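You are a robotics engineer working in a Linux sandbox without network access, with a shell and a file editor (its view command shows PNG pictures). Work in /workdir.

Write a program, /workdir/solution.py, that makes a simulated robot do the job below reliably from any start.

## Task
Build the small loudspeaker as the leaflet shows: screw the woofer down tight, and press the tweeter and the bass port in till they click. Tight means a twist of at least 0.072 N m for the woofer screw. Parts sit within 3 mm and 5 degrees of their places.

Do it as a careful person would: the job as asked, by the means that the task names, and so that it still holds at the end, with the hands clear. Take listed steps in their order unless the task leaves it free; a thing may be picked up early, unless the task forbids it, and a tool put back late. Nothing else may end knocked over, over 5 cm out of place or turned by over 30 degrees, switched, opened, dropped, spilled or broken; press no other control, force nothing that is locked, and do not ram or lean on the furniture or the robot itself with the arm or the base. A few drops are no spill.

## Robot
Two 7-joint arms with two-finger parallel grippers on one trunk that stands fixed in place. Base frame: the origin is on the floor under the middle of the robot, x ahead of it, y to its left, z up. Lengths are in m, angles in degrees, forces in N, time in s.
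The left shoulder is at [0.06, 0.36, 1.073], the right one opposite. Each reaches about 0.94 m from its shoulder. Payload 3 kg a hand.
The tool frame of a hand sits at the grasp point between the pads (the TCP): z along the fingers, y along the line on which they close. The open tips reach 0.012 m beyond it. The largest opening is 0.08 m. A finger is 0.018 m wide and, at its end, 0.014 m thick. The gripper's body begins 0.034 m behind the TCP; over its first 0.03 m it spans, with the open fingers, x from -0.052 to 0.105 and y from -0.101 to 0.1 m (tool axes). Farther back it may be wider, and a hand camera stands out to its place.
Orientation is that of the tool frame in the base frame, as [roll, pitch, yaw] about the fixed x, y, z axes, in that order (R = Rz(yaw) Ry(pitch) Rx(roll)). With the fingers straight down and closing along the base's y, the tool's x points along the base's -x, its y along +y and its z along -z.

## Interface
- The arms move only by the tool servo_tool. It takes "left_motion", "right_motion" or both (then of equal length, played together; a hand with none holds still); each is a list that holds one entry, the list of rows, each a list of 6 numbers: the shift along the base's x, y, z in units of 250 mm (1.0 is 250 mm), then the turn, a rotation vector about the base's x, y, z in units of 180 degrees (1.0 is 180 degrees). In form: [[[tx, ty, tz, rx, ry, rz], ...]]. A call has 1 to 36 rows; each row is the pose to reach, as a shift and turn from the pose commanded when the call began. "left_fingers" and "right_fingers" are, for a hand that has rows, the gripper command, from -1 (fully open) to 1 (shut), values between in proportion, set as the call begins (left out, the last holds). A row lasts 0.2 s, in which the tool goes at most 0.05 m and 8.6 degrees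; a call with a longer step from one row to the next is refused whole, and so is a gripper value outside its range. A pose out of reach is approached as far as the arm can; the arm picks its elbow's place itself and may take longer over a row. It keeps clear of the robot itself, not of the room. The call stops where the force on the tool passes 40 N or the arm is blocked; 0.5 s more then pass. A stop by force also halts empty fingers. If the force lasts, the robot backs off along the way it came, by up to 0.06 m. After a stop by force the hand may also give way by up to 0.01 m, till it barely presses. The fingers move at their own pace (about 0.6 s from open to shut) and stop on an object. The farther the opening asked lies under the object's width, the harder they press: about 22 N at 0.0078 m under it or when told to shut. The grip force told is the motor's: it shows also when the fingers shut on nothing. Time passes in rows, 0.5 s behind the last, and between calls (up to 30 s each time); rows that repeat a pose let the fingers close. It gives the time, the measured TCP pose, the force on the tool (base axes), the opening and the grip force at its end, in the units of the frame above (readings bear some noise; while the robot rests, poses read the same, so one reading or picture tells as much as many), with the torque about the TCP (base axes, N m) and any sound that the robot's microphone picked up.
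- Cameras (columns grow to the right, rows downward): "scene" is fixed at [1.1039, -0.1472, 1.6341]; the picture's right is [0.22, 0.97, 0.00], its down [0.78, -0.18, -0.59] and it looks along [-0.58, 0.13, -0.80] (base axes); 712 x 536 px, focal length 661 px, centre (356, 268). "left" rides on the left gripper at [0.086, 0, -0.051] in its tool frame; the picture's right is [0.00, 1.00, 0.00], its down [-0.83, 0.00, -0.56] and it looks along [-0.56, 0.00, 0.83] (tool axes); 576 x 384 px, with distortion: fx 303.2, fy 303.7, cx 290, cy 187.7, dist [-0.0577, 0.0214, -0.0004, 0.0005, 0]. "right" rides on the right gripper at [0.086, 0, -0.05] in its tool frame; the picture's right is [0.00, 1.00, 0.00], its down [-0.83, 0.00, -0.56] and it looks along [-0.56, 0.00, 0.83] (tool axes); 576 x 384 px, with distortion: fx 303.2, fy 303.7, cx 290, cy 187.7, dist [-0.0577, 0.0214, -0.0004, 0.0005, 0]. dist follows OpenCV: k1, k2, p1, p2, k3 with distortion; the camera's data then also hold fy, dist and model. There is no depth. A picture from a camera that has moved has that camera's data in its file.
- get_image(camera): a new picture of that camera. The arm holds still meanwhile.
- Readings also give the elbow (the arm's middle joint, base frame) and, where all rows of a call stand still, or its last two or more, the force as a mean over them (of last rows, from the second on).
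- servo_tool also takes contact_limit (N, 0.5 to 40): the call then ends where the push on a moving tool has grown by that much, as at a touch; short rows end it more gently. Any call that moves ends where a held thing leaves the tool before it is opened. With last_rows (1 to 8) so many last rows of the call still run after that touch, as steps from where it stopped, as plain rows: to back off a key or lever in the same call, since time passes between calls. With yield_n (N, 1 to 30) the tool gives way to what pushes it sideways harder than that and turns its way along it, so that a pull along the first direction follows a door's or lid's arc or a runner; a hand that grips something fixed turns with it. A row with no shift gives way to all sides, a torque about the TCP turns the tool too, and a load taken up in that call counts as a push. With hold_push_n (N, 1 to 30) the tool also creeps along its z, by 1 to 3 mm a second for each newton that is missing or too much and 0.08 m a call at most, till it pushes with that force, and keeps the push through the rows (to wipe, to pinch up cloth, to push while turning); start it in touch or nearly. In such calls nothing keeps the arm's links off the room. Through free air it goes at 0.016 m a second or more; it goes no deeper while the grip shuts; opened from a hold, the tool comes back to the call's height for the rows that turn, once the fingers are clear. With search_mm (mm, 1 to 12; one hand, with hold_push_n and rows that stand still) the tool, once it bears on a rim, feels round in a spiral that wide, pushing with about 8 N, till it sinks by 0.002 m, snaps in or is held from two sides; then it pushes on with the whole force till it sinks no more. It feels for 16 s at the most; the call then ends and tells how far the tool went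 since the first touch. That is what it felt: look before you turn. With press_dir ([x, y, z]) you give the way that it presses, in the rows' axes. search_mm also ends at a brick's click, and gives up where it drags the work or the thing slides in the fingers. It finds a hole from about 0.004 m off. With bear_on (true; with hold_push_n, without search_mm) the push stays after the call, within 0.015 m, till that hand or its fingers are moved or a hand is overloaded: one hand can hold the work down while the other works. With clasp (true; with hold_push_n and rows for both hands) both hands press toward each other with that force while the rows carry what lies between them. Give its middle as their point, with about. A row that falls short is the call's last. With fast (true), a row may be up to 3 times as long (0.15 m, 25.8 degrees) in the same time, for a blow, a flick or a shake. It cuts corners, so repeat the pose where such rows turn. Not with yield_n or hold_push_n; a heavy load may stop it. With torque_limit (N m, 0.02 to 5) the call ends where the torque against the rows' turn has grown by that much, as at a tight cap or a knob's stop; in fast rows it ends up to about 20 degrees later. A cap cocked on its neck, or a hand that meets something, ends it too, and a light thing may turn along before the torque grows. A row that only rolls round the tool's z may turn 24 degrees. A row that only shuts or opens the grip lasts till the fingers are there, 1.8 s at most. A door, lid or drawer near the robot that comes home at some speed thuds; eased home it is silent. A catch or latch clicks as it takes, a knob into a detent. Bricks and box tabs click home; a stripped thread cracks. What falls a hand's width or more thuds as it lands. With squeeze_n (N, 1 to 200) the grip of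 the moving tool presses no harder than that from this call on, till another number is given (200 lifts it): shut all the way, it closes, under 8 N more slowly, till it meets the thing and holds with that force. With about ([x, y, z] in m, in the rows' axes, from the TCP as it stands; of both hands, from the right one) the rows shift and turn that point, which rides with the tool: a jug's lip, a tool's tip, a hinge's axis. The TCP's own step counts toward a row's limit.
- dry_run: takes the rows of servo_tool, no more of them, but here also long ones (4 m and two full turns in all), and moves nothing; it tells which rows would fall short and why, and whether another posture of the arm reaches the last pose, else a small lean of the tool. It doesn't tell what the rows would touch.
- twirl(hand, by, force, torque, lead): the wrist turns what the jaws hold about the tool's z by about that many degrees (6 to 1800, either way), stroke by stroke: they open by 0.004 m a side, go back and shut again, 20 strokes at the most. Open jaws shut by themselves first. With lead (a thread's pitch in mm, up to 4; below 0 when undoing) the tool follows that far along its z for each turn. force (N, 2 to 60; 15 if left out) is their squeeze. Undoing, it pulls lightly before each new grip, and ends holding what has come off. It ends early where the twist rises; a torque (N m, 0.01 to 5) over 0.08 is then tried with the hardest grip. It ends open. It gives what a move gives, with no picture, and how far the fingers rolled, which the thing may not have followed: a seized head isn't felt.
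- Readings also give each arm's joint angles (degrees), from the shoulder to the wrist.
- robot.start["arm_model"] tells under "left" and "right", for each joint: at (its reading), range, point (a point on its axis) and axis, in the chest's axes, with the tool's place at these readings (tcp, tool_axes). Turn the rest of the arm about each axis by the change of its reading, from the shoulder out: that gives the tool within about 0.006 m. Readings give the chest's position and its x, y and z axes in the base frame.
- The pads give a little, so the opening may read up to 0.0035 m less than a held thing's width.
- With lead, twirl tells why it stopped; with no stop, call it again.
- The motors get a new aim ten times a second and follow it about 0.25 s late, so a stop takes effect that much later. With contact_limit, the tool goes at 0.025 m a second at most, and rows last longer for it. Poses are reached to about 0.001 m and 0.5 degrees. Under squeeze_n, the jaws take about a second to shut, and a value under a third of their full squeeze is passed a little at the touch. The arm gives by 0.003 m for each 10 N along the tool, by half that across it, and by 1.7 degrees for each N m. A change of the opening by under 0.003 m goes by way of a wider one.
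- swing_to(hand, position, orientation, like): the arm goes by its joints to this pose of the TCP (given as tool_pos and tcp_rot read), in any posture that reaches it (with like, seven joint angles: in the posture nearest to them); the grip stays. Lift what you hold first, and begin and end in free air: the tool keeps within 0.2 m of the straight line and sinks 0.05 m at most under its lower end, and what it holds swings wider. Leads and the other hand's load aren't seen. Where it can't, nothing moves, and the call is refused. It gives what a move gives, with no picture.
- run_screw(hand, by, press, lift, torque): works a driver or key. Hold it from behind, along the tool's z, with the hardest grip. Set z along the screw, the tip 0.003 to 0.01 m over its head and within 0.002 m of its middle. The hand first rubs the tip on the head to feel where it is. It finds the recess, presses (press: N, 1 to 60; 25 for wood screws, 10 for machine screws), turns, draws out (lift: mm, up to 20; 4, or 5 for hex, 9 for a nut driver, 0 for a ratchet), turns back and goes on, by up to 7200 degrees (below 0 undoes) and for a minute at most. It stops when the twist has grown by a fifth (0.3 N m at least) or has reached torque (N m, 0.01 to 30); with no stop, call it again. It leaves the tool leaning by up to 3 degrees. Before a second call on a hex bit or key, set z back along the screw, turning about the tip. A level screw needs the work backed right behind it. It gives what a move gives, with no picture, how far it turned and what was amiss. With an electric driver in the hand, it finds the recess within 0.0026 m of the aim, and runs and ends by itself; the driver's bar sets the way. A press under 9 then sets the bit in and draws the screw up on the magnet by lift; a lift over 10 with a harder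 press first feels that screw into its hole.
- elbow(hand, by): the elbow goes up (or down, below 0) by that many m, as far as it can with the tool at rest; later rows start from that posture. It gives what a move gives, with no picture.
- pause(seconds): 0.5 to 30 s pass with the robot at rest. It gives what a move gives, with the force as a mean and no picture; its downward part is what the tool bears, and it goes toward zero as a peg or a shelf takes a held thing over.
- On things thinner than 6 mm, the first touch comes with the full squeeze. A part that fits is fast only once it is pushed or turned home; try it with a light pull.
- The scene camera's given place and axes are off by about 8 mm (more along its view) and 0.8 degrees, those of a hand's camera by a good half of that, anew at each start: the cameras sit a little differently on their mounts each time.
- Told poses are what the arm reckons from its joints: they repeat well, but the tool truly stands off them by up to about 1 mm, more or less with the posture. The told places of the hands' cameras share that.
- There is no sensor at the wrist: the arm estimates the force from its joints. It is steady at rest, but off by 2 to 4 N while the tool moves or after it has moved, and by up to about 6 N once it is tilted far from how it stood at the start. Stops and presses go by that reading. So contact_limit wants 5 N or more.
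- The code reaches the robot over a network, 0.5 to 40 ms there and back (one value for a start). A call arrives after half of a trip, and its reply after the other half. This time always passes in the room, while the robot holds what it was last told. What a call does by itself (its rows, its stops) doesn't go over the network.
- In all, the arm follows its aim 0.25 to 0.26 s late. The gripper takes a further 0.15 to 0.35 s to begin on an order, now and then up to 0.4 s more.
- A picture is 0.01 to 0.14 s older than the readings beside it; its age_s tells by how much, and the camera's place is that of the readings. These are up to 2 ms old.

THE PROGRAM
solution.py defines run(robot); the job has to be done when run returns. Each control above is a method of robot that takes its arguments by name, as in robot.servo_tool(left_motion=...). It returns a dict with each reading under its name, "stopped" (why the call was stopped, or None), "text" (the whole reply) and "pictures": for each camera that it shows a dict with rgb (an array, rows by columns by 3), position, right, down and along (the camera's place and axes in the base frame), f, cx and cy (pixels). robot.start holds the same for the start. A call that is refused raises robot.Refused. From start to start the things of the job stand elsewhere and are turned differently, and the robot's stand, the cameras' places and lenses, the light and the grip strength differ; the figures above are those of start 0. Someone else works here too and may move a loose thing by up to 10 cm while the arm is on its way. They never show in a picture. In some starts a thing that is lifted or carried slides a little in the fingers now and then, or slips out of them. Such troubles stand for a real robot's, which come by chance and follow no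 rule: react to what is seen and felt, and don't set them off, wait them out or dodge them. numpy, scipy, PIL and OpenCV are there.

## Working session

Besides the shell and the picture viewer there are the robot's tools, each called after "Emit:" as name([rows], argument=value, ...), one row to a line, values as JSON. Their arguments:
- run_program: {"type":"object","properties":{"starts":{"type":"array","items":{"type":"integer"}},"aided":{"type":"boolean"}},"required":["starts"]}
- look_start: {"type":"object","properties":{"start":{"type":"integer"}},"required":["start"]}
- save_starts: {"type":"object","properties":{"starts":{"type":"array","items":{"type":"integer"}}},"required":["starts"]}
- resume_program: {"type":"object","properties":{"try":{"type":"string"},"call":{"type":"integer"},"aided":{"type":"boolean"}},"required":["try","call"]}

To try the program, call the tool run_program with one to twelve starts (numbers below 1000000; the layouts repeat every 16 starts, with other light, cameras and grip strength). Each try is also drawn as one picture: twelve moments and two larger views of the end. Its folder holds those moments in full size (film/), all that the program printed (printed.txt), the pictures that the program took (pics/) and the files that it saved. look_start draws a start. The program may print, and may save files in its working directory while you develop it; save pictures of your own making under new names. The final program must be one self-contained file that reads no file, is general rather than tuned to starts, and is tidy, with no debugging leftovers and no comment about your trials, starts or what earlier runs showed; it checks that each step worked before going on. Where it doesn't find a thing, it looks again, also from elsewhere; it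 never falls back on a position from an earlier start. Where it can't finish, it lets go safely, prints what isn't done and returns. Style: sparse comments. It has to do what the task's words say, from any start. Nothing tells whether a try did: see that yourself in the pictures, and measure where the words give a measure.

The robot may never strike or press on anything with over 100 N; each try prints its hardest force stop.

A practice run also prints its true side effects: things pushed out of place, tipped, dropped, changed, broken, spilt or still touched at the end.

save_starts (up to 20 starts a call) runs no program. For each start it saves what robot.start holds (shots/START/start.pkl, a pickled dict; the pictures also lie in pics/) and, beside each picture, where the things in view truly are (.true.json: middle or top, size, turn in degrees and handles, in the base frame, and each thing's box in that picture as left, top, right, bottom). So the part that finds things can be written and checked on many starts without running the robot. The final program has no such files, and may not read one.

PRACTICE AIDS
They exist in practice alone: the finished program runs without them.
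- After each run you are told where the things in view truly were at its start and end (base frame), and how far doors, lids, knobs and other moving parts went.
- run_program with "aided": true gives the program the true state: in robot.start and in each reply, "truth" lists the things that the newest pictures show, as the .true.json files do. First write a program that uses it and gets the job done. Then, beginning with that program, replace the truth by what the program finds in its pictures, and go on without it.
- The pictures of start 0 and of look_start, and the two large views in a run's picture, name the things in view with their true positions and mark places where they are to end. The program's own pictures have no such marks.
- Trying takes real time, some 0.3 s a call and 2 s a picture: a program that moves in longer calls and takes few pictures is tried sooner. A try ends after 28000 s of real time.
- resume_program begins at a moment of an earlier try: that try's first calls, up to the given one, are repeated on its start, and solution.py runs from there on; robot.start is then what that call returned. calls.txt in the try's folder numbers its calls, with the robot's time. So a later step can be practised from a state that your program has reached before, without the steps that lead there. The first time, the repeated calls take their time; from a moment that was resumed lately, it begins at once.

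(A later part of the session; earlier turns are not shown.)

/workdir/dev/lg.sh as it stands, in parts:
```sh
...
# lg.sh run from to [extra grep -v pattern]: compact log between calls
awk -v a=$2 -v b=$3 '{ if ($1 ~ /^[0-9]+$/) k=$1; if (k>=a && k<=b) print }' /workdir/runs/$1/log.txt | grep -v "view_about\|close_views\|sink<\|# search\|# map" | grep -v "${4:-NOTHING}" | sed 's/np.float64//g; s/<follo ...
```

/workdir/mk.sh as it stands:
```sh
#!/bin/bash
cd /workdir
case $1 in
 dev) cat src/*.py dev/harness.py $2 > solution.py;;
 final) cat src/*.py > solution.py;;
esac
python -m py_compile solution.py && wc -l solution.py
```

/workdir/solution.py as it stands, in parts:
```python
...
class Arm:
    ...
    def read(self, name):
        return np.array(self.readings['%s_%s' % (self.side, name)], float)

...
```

```bash
cd /workdir; grep -l "run_down (False" runs/082*/log.txt; for r in $(grep -l "run_down (False" runs/082*/log.txt); do echo $r; grep -B12 "run_down (False" $r | sed -e 's/np.float64//g; s/ q\[[^]]*\]//; s/run_down<drive<drive_screws/rd/' | cut -c1-190 | head -32; done
```

```text
runs/082_start324/log.txt
runs/082_start330/log.txt
runs/082_start335/log.txt
runs/082_start324/log.txt
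226 t382.4 l rd [0.5875, 0.0189, 1.0317] [179.9, -0.8, -135.7] w0.0421 F[1.2, -0.5, 2.2]  T[0.26, 0.12, -0.01] other F[-1.6, -0.9, 14.8]
227 t389.0 l rd [0.5875, 0.0186, 1.0309] [180.0, -0.8, -135.6] w0.0421 F[0.7, -0.7, 7.7]  T[0.23, 0.03, 0.04] other F[-1.3, -1.5, 15.4]
228 t395.5 l rd [0.588, 0.0186, 1.0286] [179.9, -0.9, -135.6] w0.0421 F[0.8, -0.8, 7.3]  T[0.3, 0.17, 0.06] other F[-0.6, 0.6, 15.1]
229 t401.3 l rd [0.5876, 0.019, 1.0276] [-179.9, -0.9, -135.5] w0.0421 F[0.9, 0.7, 3.1] ['touch'] T[-0.12, 0.0, 0.01] other F[-1.2, 0.2, 15.2]
230 t407.8 l rd [0.5881, 0.0189, 1.0265] [-179.9, -0.8, -135.4] w0.0421 F[0.9, 0.1, 6.3]  T[0.05, 0.09, 0.1] other F[-0.8, -0.5, 15.5]
231 t409.7 l rd [0.5883, 0.0187, 1.0266] [-179.9, -0.8, -135.3] w0.0423 F[0.1, -0.5, 5.1] ['touch'] T[0.06, 0.04, 0.06] other F[-1.6, -0.7, 16.5]
232 t416.2 l rd [0.5883, 0.0187, 1.0257] [-179.8, -0.8, -135.0] w0.0423 F[0.4, -1.7, 5.5]  T[-0.25, -0.29, -0.05] other F[-1.2, -1.4, 17.1]
233 t418.5 l rd [0.5887, 0.0184, 1.0248] [180.0, -0.8, -134.9] w0.0421 F[-1.2, -1.4, 0.9] ['touch'] T[0.14, -0.17, -0.01] other F[-0.5, -1.0, 14.8]
234 t425.1 l rd [0.5883, 0.0184, 1.0236] [-179.8, -0.8, -134.6] w0.0421 F[-0.6, -1.8, 5.9]  T[0.2, -0.11, 0.21] other F[-0.6, -0.5, 14.9]
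235 t427.2 l rd [0.5882, 0.0185, 1.0237] [-179.8, -0.8, -134.5] w0.0421 F[2.5, 0.7, 3.3] ['touch'] T[-0.07, 0.16, 0.03] other F[0.1, -1.4, 14.7]
236 t433.7 l rd [0.5887, 0.0182, 1.0233] [-179.9, -0.7, -134.3] w0.0421 F[-1.1, 0.3, 10.3]  T[-0.17, -0.07, 0.03] other F[-0.1, -0.9, 14.8]
237 t435.6 l rd [0.5884, 0.0183, 1.022] [-179.9, -0.8, -134.5] w0.0421 F[-0.8, -0.9, -1.4] ['touch'] T[0.29, -0.23, 0.07] other F[-1.6, -0.8, 15.9]
   # run_down (False, False) sunk 13.9
runs/082_start330/log.txt
237 t404.3 l feel<rd [0.5168, 0.0369, 1.0338] [179.3, 1.1, -159.8] w0.0422 F[0.6, -0.8, -3.6] ['touch'] T[0.1, -0.02, -0.01] other F[0.4, -1.4, -0.5]
238 t406.4 r bear_on<rd [0.5548, -0.0181, 0.8431] [179.9, -65.4, 94.8] w0.0462 F[-0.7, -1.2, 16.2]  T[0.08, -0.03, 0.0] other F[0.8, -0.8, -4.4]
239 t412.9 l rd [0.5163, 0.0369, 1.0332] [179.4, 1.2, -159.8] w0.0422 F[0.8, -1.6, 1.9]  T[-0.01, -0.07, 0.15] other F[-0.7, -1.3, 16.0]
240 t419.4 l rd [0.516, 0.0369, 1.0312] [179.4, 1.2, -159.8] w0.0422 F[0.5, -1.1, 1.9]  T[-0.07, -0.13, -0.06] other F[-0.7, -0.8, 15.7]
241 t425.9 l rd [0.5165, 0.0369, 1.0279] [179.5, 1.1, -159.1] w0.0422 F[0.6, -1.3, 2.7]  T[0.03, 0.1, 0.33] other F[-0.9, -0.6, 16.1]
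242 t429.0 l rd [0.5161, 0.0362, 1.028] [179.5, 1.2, -159.3] w0.0422 F[0.8, -2.3, -2.8] ['touch'] T[0.1, 0.1, 0.08] other F[-0.8, 0.2, 16.3]
243 t435.5 l rd [0.5165, 0.0362, 1.0282] [179.6, 1.2, -158.7] w0.0422 F[1.5, -2.3, -1.7]  T[0.13, -0.04, 0.18] other F[-0.3, -0.1, 16.6]
244 t438.5 l rd [0.5169, 0.0357, 1.0264] [179.4, 1.2, -158.8] w0.0425 F[-0.2, -1.0, -4.6] ['touch'] T[0.07, 0.16, 0.1] other F[-0.3, -0.7, 16.7]
245 t445.1 l rd [0.517, 0.0358, 1.0262] [179.5, 1.3, -158.8] w0.0425 F[0.8, -1.1, 1.2]  T[0.13, 0.1, 0.04] other F[0.1, -1.4, 15.0]
246 t449.0 l rd [0.5158, 0.0358, 1.025] [179.6, 1.3, -158.7] w0.0428 F[0.1, -1.3, -2.6] ['touch'] T[0.05, -0.07, 0.04] other F[0.4, -1.6, 14.7]
247 t455.5 l rd [0.5168, 0.0356, 1.0242] [179.6, 1.4, -158.3] w0.0428 F[-1.0, -1.4, 2.6]  T[0.26, -0.03, 0.23] other F[0.5, -1.4, 16.7]
248 t457.6 l rd [0.516, 0.0355, 1.0234] [179.6, 1.4, -158.6] w0.0428 F[-0.7, -1.8, -4.9] ['touch'] T[0.04, 0.02, 0.16] other F[0.4, -1.5, 17.0]
   # run_down (False, False) sunk 13.4
runs/082_start335/log.txt
271 t506.6 l rd [0.5222, 0.0351, 1.0278] [-180.0, -1.2, 179.3] w0.0418 F[0.2, 0.3, 5.7]  T[0.34, -0.01, -0.14] other F[0.9, 1.2, 16.5]
272 t513.1 l rd [0.5223, 0.0358, 1.0251] [-179.9, -1.1, 179.7] w0.042 F[1.2, 0.4, 4.8]  T[0.24, -0.16, -0.11] other F[0.9, 0.8, 16.5]
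273 t515.4 l rd [0.5224, 0.0352, 1.0255] [-180.0, -1.1, 179.8] w0.042 F[0.1, -0.8, -2.8] ['touch'] T[0.07, -0.02, -0.18] other F[0.4, 1.1, 16.5]
274 t521.9 l rd [0.5225, 0.0348, 1.0251] [179.9, -1.0, 179.8] w0.042 F[0.3, -1.0, 3.2]  T[0.2, 0.07, -0.28] other F[0.6, 0.9, 16.0]
275 t524.5 l rd [0.5224, 0.0353, 1.0247] [-179.9, -1.1, 179.9] w0.042 F[0.2, -1.3, -3.8] ['touch'] T[0.2, 0.05, -0.03] other F[0.2, 0.4, 15.9]
276 t531.0 l rd [0.5226, 0.0352, 1.0246] [-179.9, -1.1, 179.9] w0.042 F[-0.1, -2.0, 2.5]  T[0.13, 0.03, -0.05] other F[0.7, 0.9, 15.9]
277 t534.2 l rd [0.5228, 0.0348, 1.0237] [179.9, -1.1, -179.9] w0.0422 F[-0.5, -0.6, -2.7] ['touch'] T[0.17, 0.1, 0.02] other F[0.2, 0.6, 16.3]
278 t540.8 l rd [0.5234, 0.0343, 1.024] [179.9, -0.9, 179.9] w0.0422 F[0.1, -1.2, 4.5] ['heard: click, click'] T[0.35, 0.2, -0.23] other F[-0.7, 0.5, 16.2]
279 t547.3 l rd [0.5233, 0.0343, 1.0237] [179.9, -0.8, 180.0] w0.0422 F[0.0, -0.6, 10.0]  T[0.27, 0.25, -0.18] other F[-0.2, 0.4, 15.7]
280 t549.7 l rd [0.5234, 0.0342, 1.0228] [-180.0, -0.6, 180.0] w0.0422 F[0.4, -0.6, 1.0] ['touch'] T[0.21, 0.06, -0.2] other F[-0.7, 0.6, 16.0]
281 t556.2 l rd [0.5238, 0.0342, 1.022] [-179.9, -0.3, 180.0] w0.0422 F[0.0, -1.4, 6.0]  T[-0.14, 0.05, -0.05] other F[-0.7, 0.6, 15.9]
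282 t558.9 l rd [0.5232, 0.0347, 1.0203] [-179.9, -0.2, -179.4] w0.0424 F[0.6, -1.0, -3.0] ['touch'] T[0.2, 0.08, -0.02] other F[-1.2, 0.9, 15.7]
   # run_down (False, False) sunk 14.4
283 t560.0 l rise<drive<drive_screws [0.5242, 0.0347, 1.0492] [-179.8, -0.2, -179.4] w0.0424 F[0.6, -0.7, -2.7]  T[0.26, 0.11, -0.31] other F[-0.7, 1.1, 15.8]
284 t560.7 l move<follow_route<travel<aim<drive<drive_screws [0.5209, 0.0361, 1.0484] [-179.8, -0.9, 179.6] w0.0424 F[0.7, -0.4, -2.7]  T[0.18, 0.13, -0.23] other F[-0.1, 1.2, 15.3]
285 pic 56 left aim<drive<drive_screws
   # locate 0.68 cabinet err [ 0.1 -0.   0. ] yaw -0.4 tilt 0.0/0
   # held 0.61 driver err [ 1.7 -0.9 -4. ] yaw -0.4 tilt 0.6/1
286 t561.6 l move<aim<drive<drive_screws [0.5207, 0.0358, 1.0465] [-179.4, -1.2, 178.6] w0.0424 F[0.0, -0.9, -3.0]  T[0.17, 0.04, -0.08] other F[-0.7, 1.3, 15.7]
287 t562.5 l sink<rd [0.5209, 0.0366, 1.0424] [-179.4, -1.2, 178.6] w0.0424 F[0.3, -0.7, -2.6]  T[0.07, 0.01, -0.08] other F[-0.5, 1.1, 15.8]
288 t563.5 l sink<rd [0.5198, 0.0359, 1.039] [-179.4, -1.2, 178.6] w0.0424 F[1.0, -0.5, -3.2]  T[0.16, 0.2, -0.15] other F[-0.5, 1.0, 15.9]
289 t564.4 l sink<rd [0.52, 0.037, 1.034] [-179.4, -1.2, 178.6] w0.0424 F[0.4, -1.2, -3.0]  T[0.2, 0.13, -0.19] other F[-0.6, 1.0, 16.0]
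290 t566.7 l feel<rd [0.5201, 0.0373, 1.0242] [-179.4, -1.2, 178.6] w0.0424 F[-0.8, -0.3, -2.6]  T[0.06, -0.04, -0.07] other F[-0.7, 0.9, 15.6]
291 t573.2 l rd [0.5207, 0.0367, 1.0211] [-179.4, -1.5, 178.0] w0.0424 F[-0.4, -0.2, -2.4]  T[0.13, 0.14, -0.12] other F[-0.4, 0.9, 15.4]
292 t579.8 l rd [0.5205, 0.0371, 1.018] [-179.4, -1.5, 178.1] w0.0422 F[-0.6, 0.3, -1.9]  T[0.11, 0.19, -0.05] other F[0.2, 1.0, 14.7]
   # run_down (False, False) sunk 14.4
```

```bash
cd /workdir; for r in 335 330 324; do echo == $r; grep -E "held [0-9.]+ driver|gripped [0-9.]+ driver|# run_down|feel<run_down" runs/082_start$r/log.txt | sed -e 's/np.float64//g; s/ q\[[^]]*\]//; s/run_down<drive<drive_screws/rd/' | cut -c1-120; done; grep -A22 "^292 " runs/082_start335/log.txt | sed -e 's/np.float64//g; s/ q\[[^]]*\]//; s/run_down<drive<drive_screws/rd/' | cut -c1-170
```

```text
== 335
   # gripped 0.63 driver err [ 0.1 -0.8 -0.1] yaw 0.1 tilt 1.3/1 hand [-7.  -0.1  0. ]
   # held 0.74 driver err [ 0.8 -1.3 -1.1] yaw -0.3 tilt 0.3/0
232 t395.4 l feel<rd [0.5212, -0.0271, 1.0336] [179.3, -0.8, -178.3] w0.0424 F[0.5, -0.5, -1.8] ['touch'] T[0.13, 0.0, -
233 t396.8 l feel<rd [0.521, -0.0269, 1.0336] [179.4, -0.8, -178.3] w0.0424 F[0.7, -0.5, -1.8] ['touch'] T[0.13, 0.06, -
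   # run_down (np.True_, np.True_) sunk 9.9
   # held 0.59 driver err [ 1.  -1.1 -1.3] yaw -1.7 tilt 1.1/1
250 t443.2 l feel<rd [0.5828, 0.0361, 1.0323] [-179.6, -0.7, 178.9] w0.0424 F[1.0, -1.4, -2.3] ['touch'] T[0.32, -0.1, -
251 t444.6 l feel<rd [0.5827, 0.0362, 1.032] [-179.7, -0.7, 178.9] w0.0424 F[1.1, -1.6, -3.0] ['touch'] T[0.33, -0.13, -
   # run_down (np.True_, np.True_) sunk 9.9
   # held 0.70 driver err [ 1.  -1.2 -1.1] yaw -0.0 tilt 0.1/0
268 t492.2 l feel<rd [0.522, 0.0353, 1.031] [179.9, -1.1, 179.3] w0.0418 F[1.3, -0.1, -2.5] ['touch'] T[0.22, -0.02, -0.
269 t493.5 l feel<rd [0.5219, 0.0354, 1.031] [-180.0, -1.1, 179.3] w0.0418 F[1.2, -0.5, -2.6] ['touch'] T[0.19, 0.02, -0
   # run_down (False, False) sunk 14.4
   # held 0.61 driver err [ 1.7 -0.9 -4. ] yaw -0.4 tilt 0.6/1
290 t566.7 l feel<rd [0.5201, 0.0373, 1.0242] [-179.4, -1.2, 178.6] w0.0424 F[-0.8, -0.3, -2.6]  T[0.06, -0.04, -0.07] o
   # run_down (False, False) sunk 14.4
   # held 0.69 driver err [ 1.7 -1.  -1. ] yaw -0.2 tilt 1.9/2
300 t587.7 l feel<rd [0.5203, 0.0362, 1.0215] [-179.3, 0.6, 178.6] w0.0422 F[1.2, -0.4, -0.6]  T[0.07, -0.1, -0.11] othe
   # run_down (np.True_, np.True_) sunk 9.5
   # held 0.72 driver err [ 1.  -0.9 -1.1] yaw -0.3 tilt 0.7/1
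315 t622.7 l feel<rd [0.5817, -0.027, 1.0252] [-179.9, 0.5, 178.6] w0.0422 F[0.8, 0.3, -2.3] ['touch'] T[0.0, 0.07, -0.1
316 t624.0 l feel<rd [0.5816, -0.027, 1.0252] [180.0, 0.5, 178.6] w0.0422 F[0.9, 0.5, -2.6] ['touch'] T[0.04, 0.11, -0.1
   # run_down (np.True_, np.True_) sunk 7.8
   # held 0.76 driver err [ 1.5 -1.6 -0.6] yaw 0.0 tilt 0.2/0
== 330
   # gripped 0.79 driver err [-0.2 -0.6 -0. ] yaw -1.3 tilt 0.9/1 hand [ 8.8 -0.1  0.2]
   # held 0.77 driver err [ 0.2 -0.2 -0.3] yaw -1.0 tilt 0.2/0
236 t402.9 l feel<rd [0.5169, 0.0368, 1.0338] [179.2, 1.0, -159.8] w0.0422 F[0.5, -0.7, -3.6] ['touch'] T[0.26, 0.05, 0.
237 t404.3 l feel<rd [0.5168, 0.0369, 1.0338] [179.3, 1.1, -159.8] w0.0422 F[0.6, -0.8, -3.6] ['touch'] T[0.1, -0.02, -0
   # run_down (False, False) sunk 13.4
   # held 0.68 driver err [ 0.7  0.4 -2.1] yaw -1.4 tilt 1.1/1
   # held 0.74 driver err [ 0.9  0.3 -0.5] yaw -1.0 tilt 0.8/1
258 t465.6 l feel<rd [0.5148, 0.0361, 1.0243] [-180.0, 1.4, -162.7] w0.0428 F[1.3, -0.7, -2.2]  T[0.14, -0.16, 0.15] oth
   # run_down (np.True_, np.True_) sunk 10.8
   # held 0.66 driver err [ 1.1 -0.  -1.5] yaw -0.9 tilt 1.0/1
272 t502.5 l feel<rd [0.5731, 0.1043, 1.0262] [-179.7, 0.3, -164.2] w0.0432 F[-0.5, -0.4, -3.5] ['touch'] T[0.01, -0.06,
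273 t503.8 l feel<rd [0.5727, 0.1044, 1.0263] [-179.7, 0.3, -164.2] w0.0432 F[-0.1, -0.6, -3.2] ['touch'] T[0.08, 0.0, 0
   # run_down (np.True_, np.True_) sunk 8.2
   # held 0.72 driver err [ 0.1 -0.5 -1.4] yaw -0.7 tilt 0.4/0
286 t538.8 l feel<rd [0.5095, 0.1003, 1.0253] [-179.6, 0.7, -164.2] w0.0428 F[1.2, -1.4, -4.2] ['touch'] T[-0.06, -0.3, 
287 t540.3 l feel<rd [0.5097, 0.1, 1.0252] [-179.7, 0.7, -164.1] w0.0428 F[1.1, -0.9, -4.2] ['touch'] T[-0.07, -0.19, -0
   # run_down (np.True_, np.True_) sunk 8.7
   # held 0.70 driver err [ 0.3 -0.5 -0.7] yaw -0.6 tilt 0.2/0
300 t575.5 l feel<rd [0.5762, 0.0426, 1.0266] [-179.8, 0.7, -163.8] w0.0418 F[0.4, -1.1, -3.6] ['touch'] T[0.14, -0.2, 0
301 t576.9 l feel<rd [0.5765, 0.0421, 1.0265] [180.0, 0.7, -163.8] w0.0418 F[0.4, -0.9, -3.5] ['touch'] T[-0.01, -0.29, 
   # run_down (np.True_, np.True_) sunk 7.4
   # held 0.80 driver err [ 1.   0.6 -0.3] yaw 0.8 tilt 0.3/0
== 324
   # gripped 0.82 driver err [ 0.6  0.9 -0. ] yaw -0.7 tilt 0.4/0 hand [22.9  0.  -0.2]
   # held 0.82 driver err [ 1.2  0.1 -0.1] yaw -0.8 tilt 0.2/0
207 t333.6 l feel<rd [0.5251, -0.0426, 1.0357] [-179.5, -0.3, -134.5] w0.042 F[-0.4, -0.7, -0.3] ['touch'] T[0.17, -0.17
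208 t335.3 l feel<rd [0.5254, -0.0424, 1.0341] [-179.6, -0.1, -134.5] w0.042 F[1.7, 0.7, 0.7] ['touch'] T[0.3, -0.12, -0
209 t336.6 l feel<rd [0.5255, -0.0423, 1.0341] [-179.7, -0.1, -134.5] w0.042 F[2.5, 0.8, 1.1] ['touch'] T[0.22, -0.06, 0
   # run_down (np.True_, np.True_) sunk 8.6
   # held 0.76 driver err [ 1.1  0.8 -0.5] yaw -1.2 tilt 0.5/0
224 t374.5 l feel<rd [0.5873, 0.0187, 1.0346] [-179.8, -0.8, -135.7] w0.0421 F[-0.2, -0.4, 1.7] ['touch'] T[-0.04, -0.29
225 t375.9 l feel<rd [0.5875, 0.0185, 1.0346] [-179.8, -0.8, -135.7] w0.0421 F[-1.8, 0.0, 2.1] ['touch'] T[0.01, -0.37, 
   # run_down (False, False) sunk 13.9
   # held 0.72 driver err [ 0.8  1.  -2.6] yaw -0.3 tilt 1.0/0
   # held 0.79 driver err [ 0.7  1.1 -0.8] yaw -0.2 tilt 0.6/1
247 t444.0 l feel<rd [0.5881, 0.0195, 1.0229] [-179.7, -1.0, -135.2] w0.042 F[-0.4, -1.3, 1.8]  T[0.32, -0.13, 0.08] oth
   # run_down (np.True_, np.True_) sunk 8.9
   # held 0.77 driver err [ 1.2  0.6 -0.8] yaw -1.0 tilt 0.3/0
259 t471.4 l feel<rd [0.5277, 0.0194, 1.0269] [-180.0, -1.2, -137.7] w0.0428 F[-2.3, 0.2, 1.3] ['touch'] T[0.21, -0.27, 
260 t472.6 l feel<rd [0.5274, 0.0194, 1.0269] [-179.9, -1.2, -137.7] w0.0428 F[-1.6, 0.6, 1.7] ['touch'] T[0.17, -0.3, -
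   # run_down (np.True_, np.True_) sunk 8.7
   # held 0.81 driver err [ 1.4  1.1 -0.3] yaw -0.4 tilt 0.1/0
275 t517.2 l feel<rd [0.5879, -0.0437, 1.0254] [-179.8, -1.0, -137.5] w0.0424 F[1.1, -1.2, -0.5] ['touch'] T[0.23, 0.06,
276 t518.7 l feel<rd [0.5874, -0.0434, 1.0252] [-179.7, -1.0, -137.5] w0.0424 F[1.0, -1.6, 2.8] ['touch'] T[0.36, -0.02,
   # run_down (np.True_, np.True_) sunk 7.5
   # held 0.81 driver err [ 0.4  0.2 -0.5] yaw -0.0 tilt 0.1/0
292 t579.8 l rd [0.5205, 0.0371, 1.018] [-179.4, -1.5, 178.1] w0.0422 F[-0.6, 0.3, -1.9]  T[0.11, 0.19, -0.05] other F[0.2, 1.0, 14.7]
   # run_down (False, False) sunk 14.4
293 t580.7 l rise<drive<drive_screws [0.5209, 0.0374, 1.046] [-179.4, -1.4, 178.0] w0.0422 F[0.0, -0.1, -2.9]  T[0.04, -0.05, -0.25] other F[0.4, 0.9, 15.1]
294 t581.4 l move<follow_route<travel<aim<drive<drive_screws [0.5205, 0.0359, 1.0462] [-179.4, -1.4, 178.6] w0.0422 F[0.2, -0.1, -2.4]  T[0.15, 0.01, -0.24] other F[0.0, 
295 pic 57 left aim<drive<drive_screws
   # locate 0.70 cabinet err [ 0.2 -0.2  0. ] yaw -0.5 tilt 0.0/0
   # held 0.69 driver err [ 1.7 -1.  -1. ] yaw -0.2 tilt 1.9/2
296 t582.3 l move<aim<drive<drive_screws [0.52, 0.0359, 1.0437] [-179.3, 0.4, 178.5] w0.0422 F[-0.1, 0.2, -2.3]  T[0.01, -0.03, -0.16] other F[0.4, 1.0, 15.9]
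297 t584.0 l sink<rd [0.5204, 0.0364, 1.0393] [-179.3, 0.4, 178.5] w0.0422 F[-0.5, 0.0, -2.3]  T[0.02, 0.01, -0.18] other F[0.5, 0.5, 16.3]
298 t584.7 l sink<rd [0.5202, 0.0363, 1.035] [-179.3, 0.4, 178.6] w0.0422 F[0.1, -0.1, -2.4]  T[0.17, 0.08, -0.03] other F[0.4, 0.7, 16.0]
299 t585.4 l sink<rd [0.5202, 0.0358, 1.0315] [-179.3, 0.3, 178.6] w0.0422 F[0.5, 0.2, -2.4]  T[0.02, 0.04, -0.15] other F[1.0, 0.7, 15.6]
300 t587.7 l feel<rd [0.5203, 0.0362, 1.0215] [-179.3, 0.6, 178.6] w0.0422 F[1.2, -0.4, -0.6]  T[0.07, -0.1, -0.11] other F[0.7, 0.7, 16.8]
301 t594.3 l rd [0.5203, 0.0366, 1.0207] [-179.3, 0.6, 178.6] w0.0422 F[1.0, -0.1, 5.5]  T[0.18, -0.07, -0.06] other F[1.0, 1.3, 16.3]
302 t596.9 l rd [0.5204, 0.0364, 1.021] [-179.5, 0.4, 179.4] w0.0424 F[0.7, -0.9, 0.7] ['stopped in row 11 (left hand): the force on the tool passed its limit at 40 N (th
303 t599.0 r bear_on<rd [0.5554, -0.0853, 0.843] [179.8, -66.4, 90.0] w0.046 F[1.2, 1.9, 15.8]  T[0.17, 0.27, -0.08] other F[0.4, -0.4, -2.9]
304 t605.5 l rd [0.5205, 0.0368, 1.0202] [-179.4, 0.5, 179.5] w0.0424 F[-0.1, 0.9, 8.9]  T[0.27, 0.17, -0.12] other F[1.1, 1.8, 15.6]
305 t606.7 l rd [0.5203, 0.0374, 1.0195] [-179.4, 0.6, 179.4] w0.0422 F[0.7, -0.5, -3.0] ['touch'] T[0.08, -0.03, -0.18] other F[0.8, 1.2, 15.9]
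306 t613.2 l rd [0.5206, 0.0375, 1.0194] [-179.4, 0.5, 179.4] w0.0422 F[0.3, -0.6, 2.8]  T[0.27, 0.03, -0.21] other F[1.1, 1.3, 15.5]
307 t614.7 l rd [0.52, 0.0375, 1.0197] [-179.4, 0.7, 179.4] w0.0422 F[0.7, -0.5, -2.3] ['touch'] T[0.07, 0.13, -0.16] other F[1.1, 1.3, 15.2]
   # run_down (np.True_, np.True_) sunk 9.5
308 t615.6 l rise<drive<drive_screws [0.5202, 0.0373, 1.0481] [-179.4, 0.7, 179.5] w0.0422 F[1.7, -1.1, -3.9]  T[0.18, 0.19, -0.26] other F[1.4, 1.0, 15.7]
   # place (0, (180.00000000000003), 0)
309 t617.0 l move<follow_route<travel<aim<drive<drive_screws [0.5825, -0.0268, 1.043] [-179.3, 0.4, 178.5] w0.0422 F[0.2, -1.2, -2.0]  T[0.19, 0.09, -0.2] other F[1.8, 0.
```

```bash
cd /workdir; ./mk.sh final; wc -l solution.py; python3 -c "import ast;ast.parse(open('solution.py').read());print('ok')"; grep -n "truth\|open(\|pickle\|harness" solution.py | head; tail -40 solution.py
```

```text
2282 solution.py
2282 solution.py
ok
            print('Setback: %s.' % trouble)
            return False

    def advance(self, choice):
        if not self.mapped:
            self.look_round()
            self.mapped = True
        if self.failures > 2:
            self.empty_hands()
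        for _, action in choice()[:1]:
            action()

    def work(self, choice, patience):
        """Does the steps of a choice one by one; after a setback it looks at everything anew."""
        self.failures = 0
        for _ in range(60):
            if not choice() or self.failures > patience:
                break
            self.mapped = self.attempt(self.advance, choice)
            self.failures = 0 if self.mapped else self.failures + 1

    def let_go(self, arm):
        if arm.held:
            arm.feel(UP * (TABLE - arm.load.bounds()[0][2]), 0.01)
            self.release(arm)

    def build(self):
        self.work(self.steps, 8)
        self.work(lambda: [step for step in self.steps() if step[0].endswith('back')], 1)
        self.attempt(self.empty_hands)
        for arm in self.arms:
            self.attempt(self.let_go, arm)
        for arm in sorted(self.arms, key=lambda arm: arm.pose[2]):
            self.attempt(self.park, arm)
        undone = [words for words, _ in self.steps()] + self.notes
        print('Not done: %s.' % '; '.join(undone) if undone else 'The loudspeaker is built.')


def run(robot):
    Job(robot).build()
```

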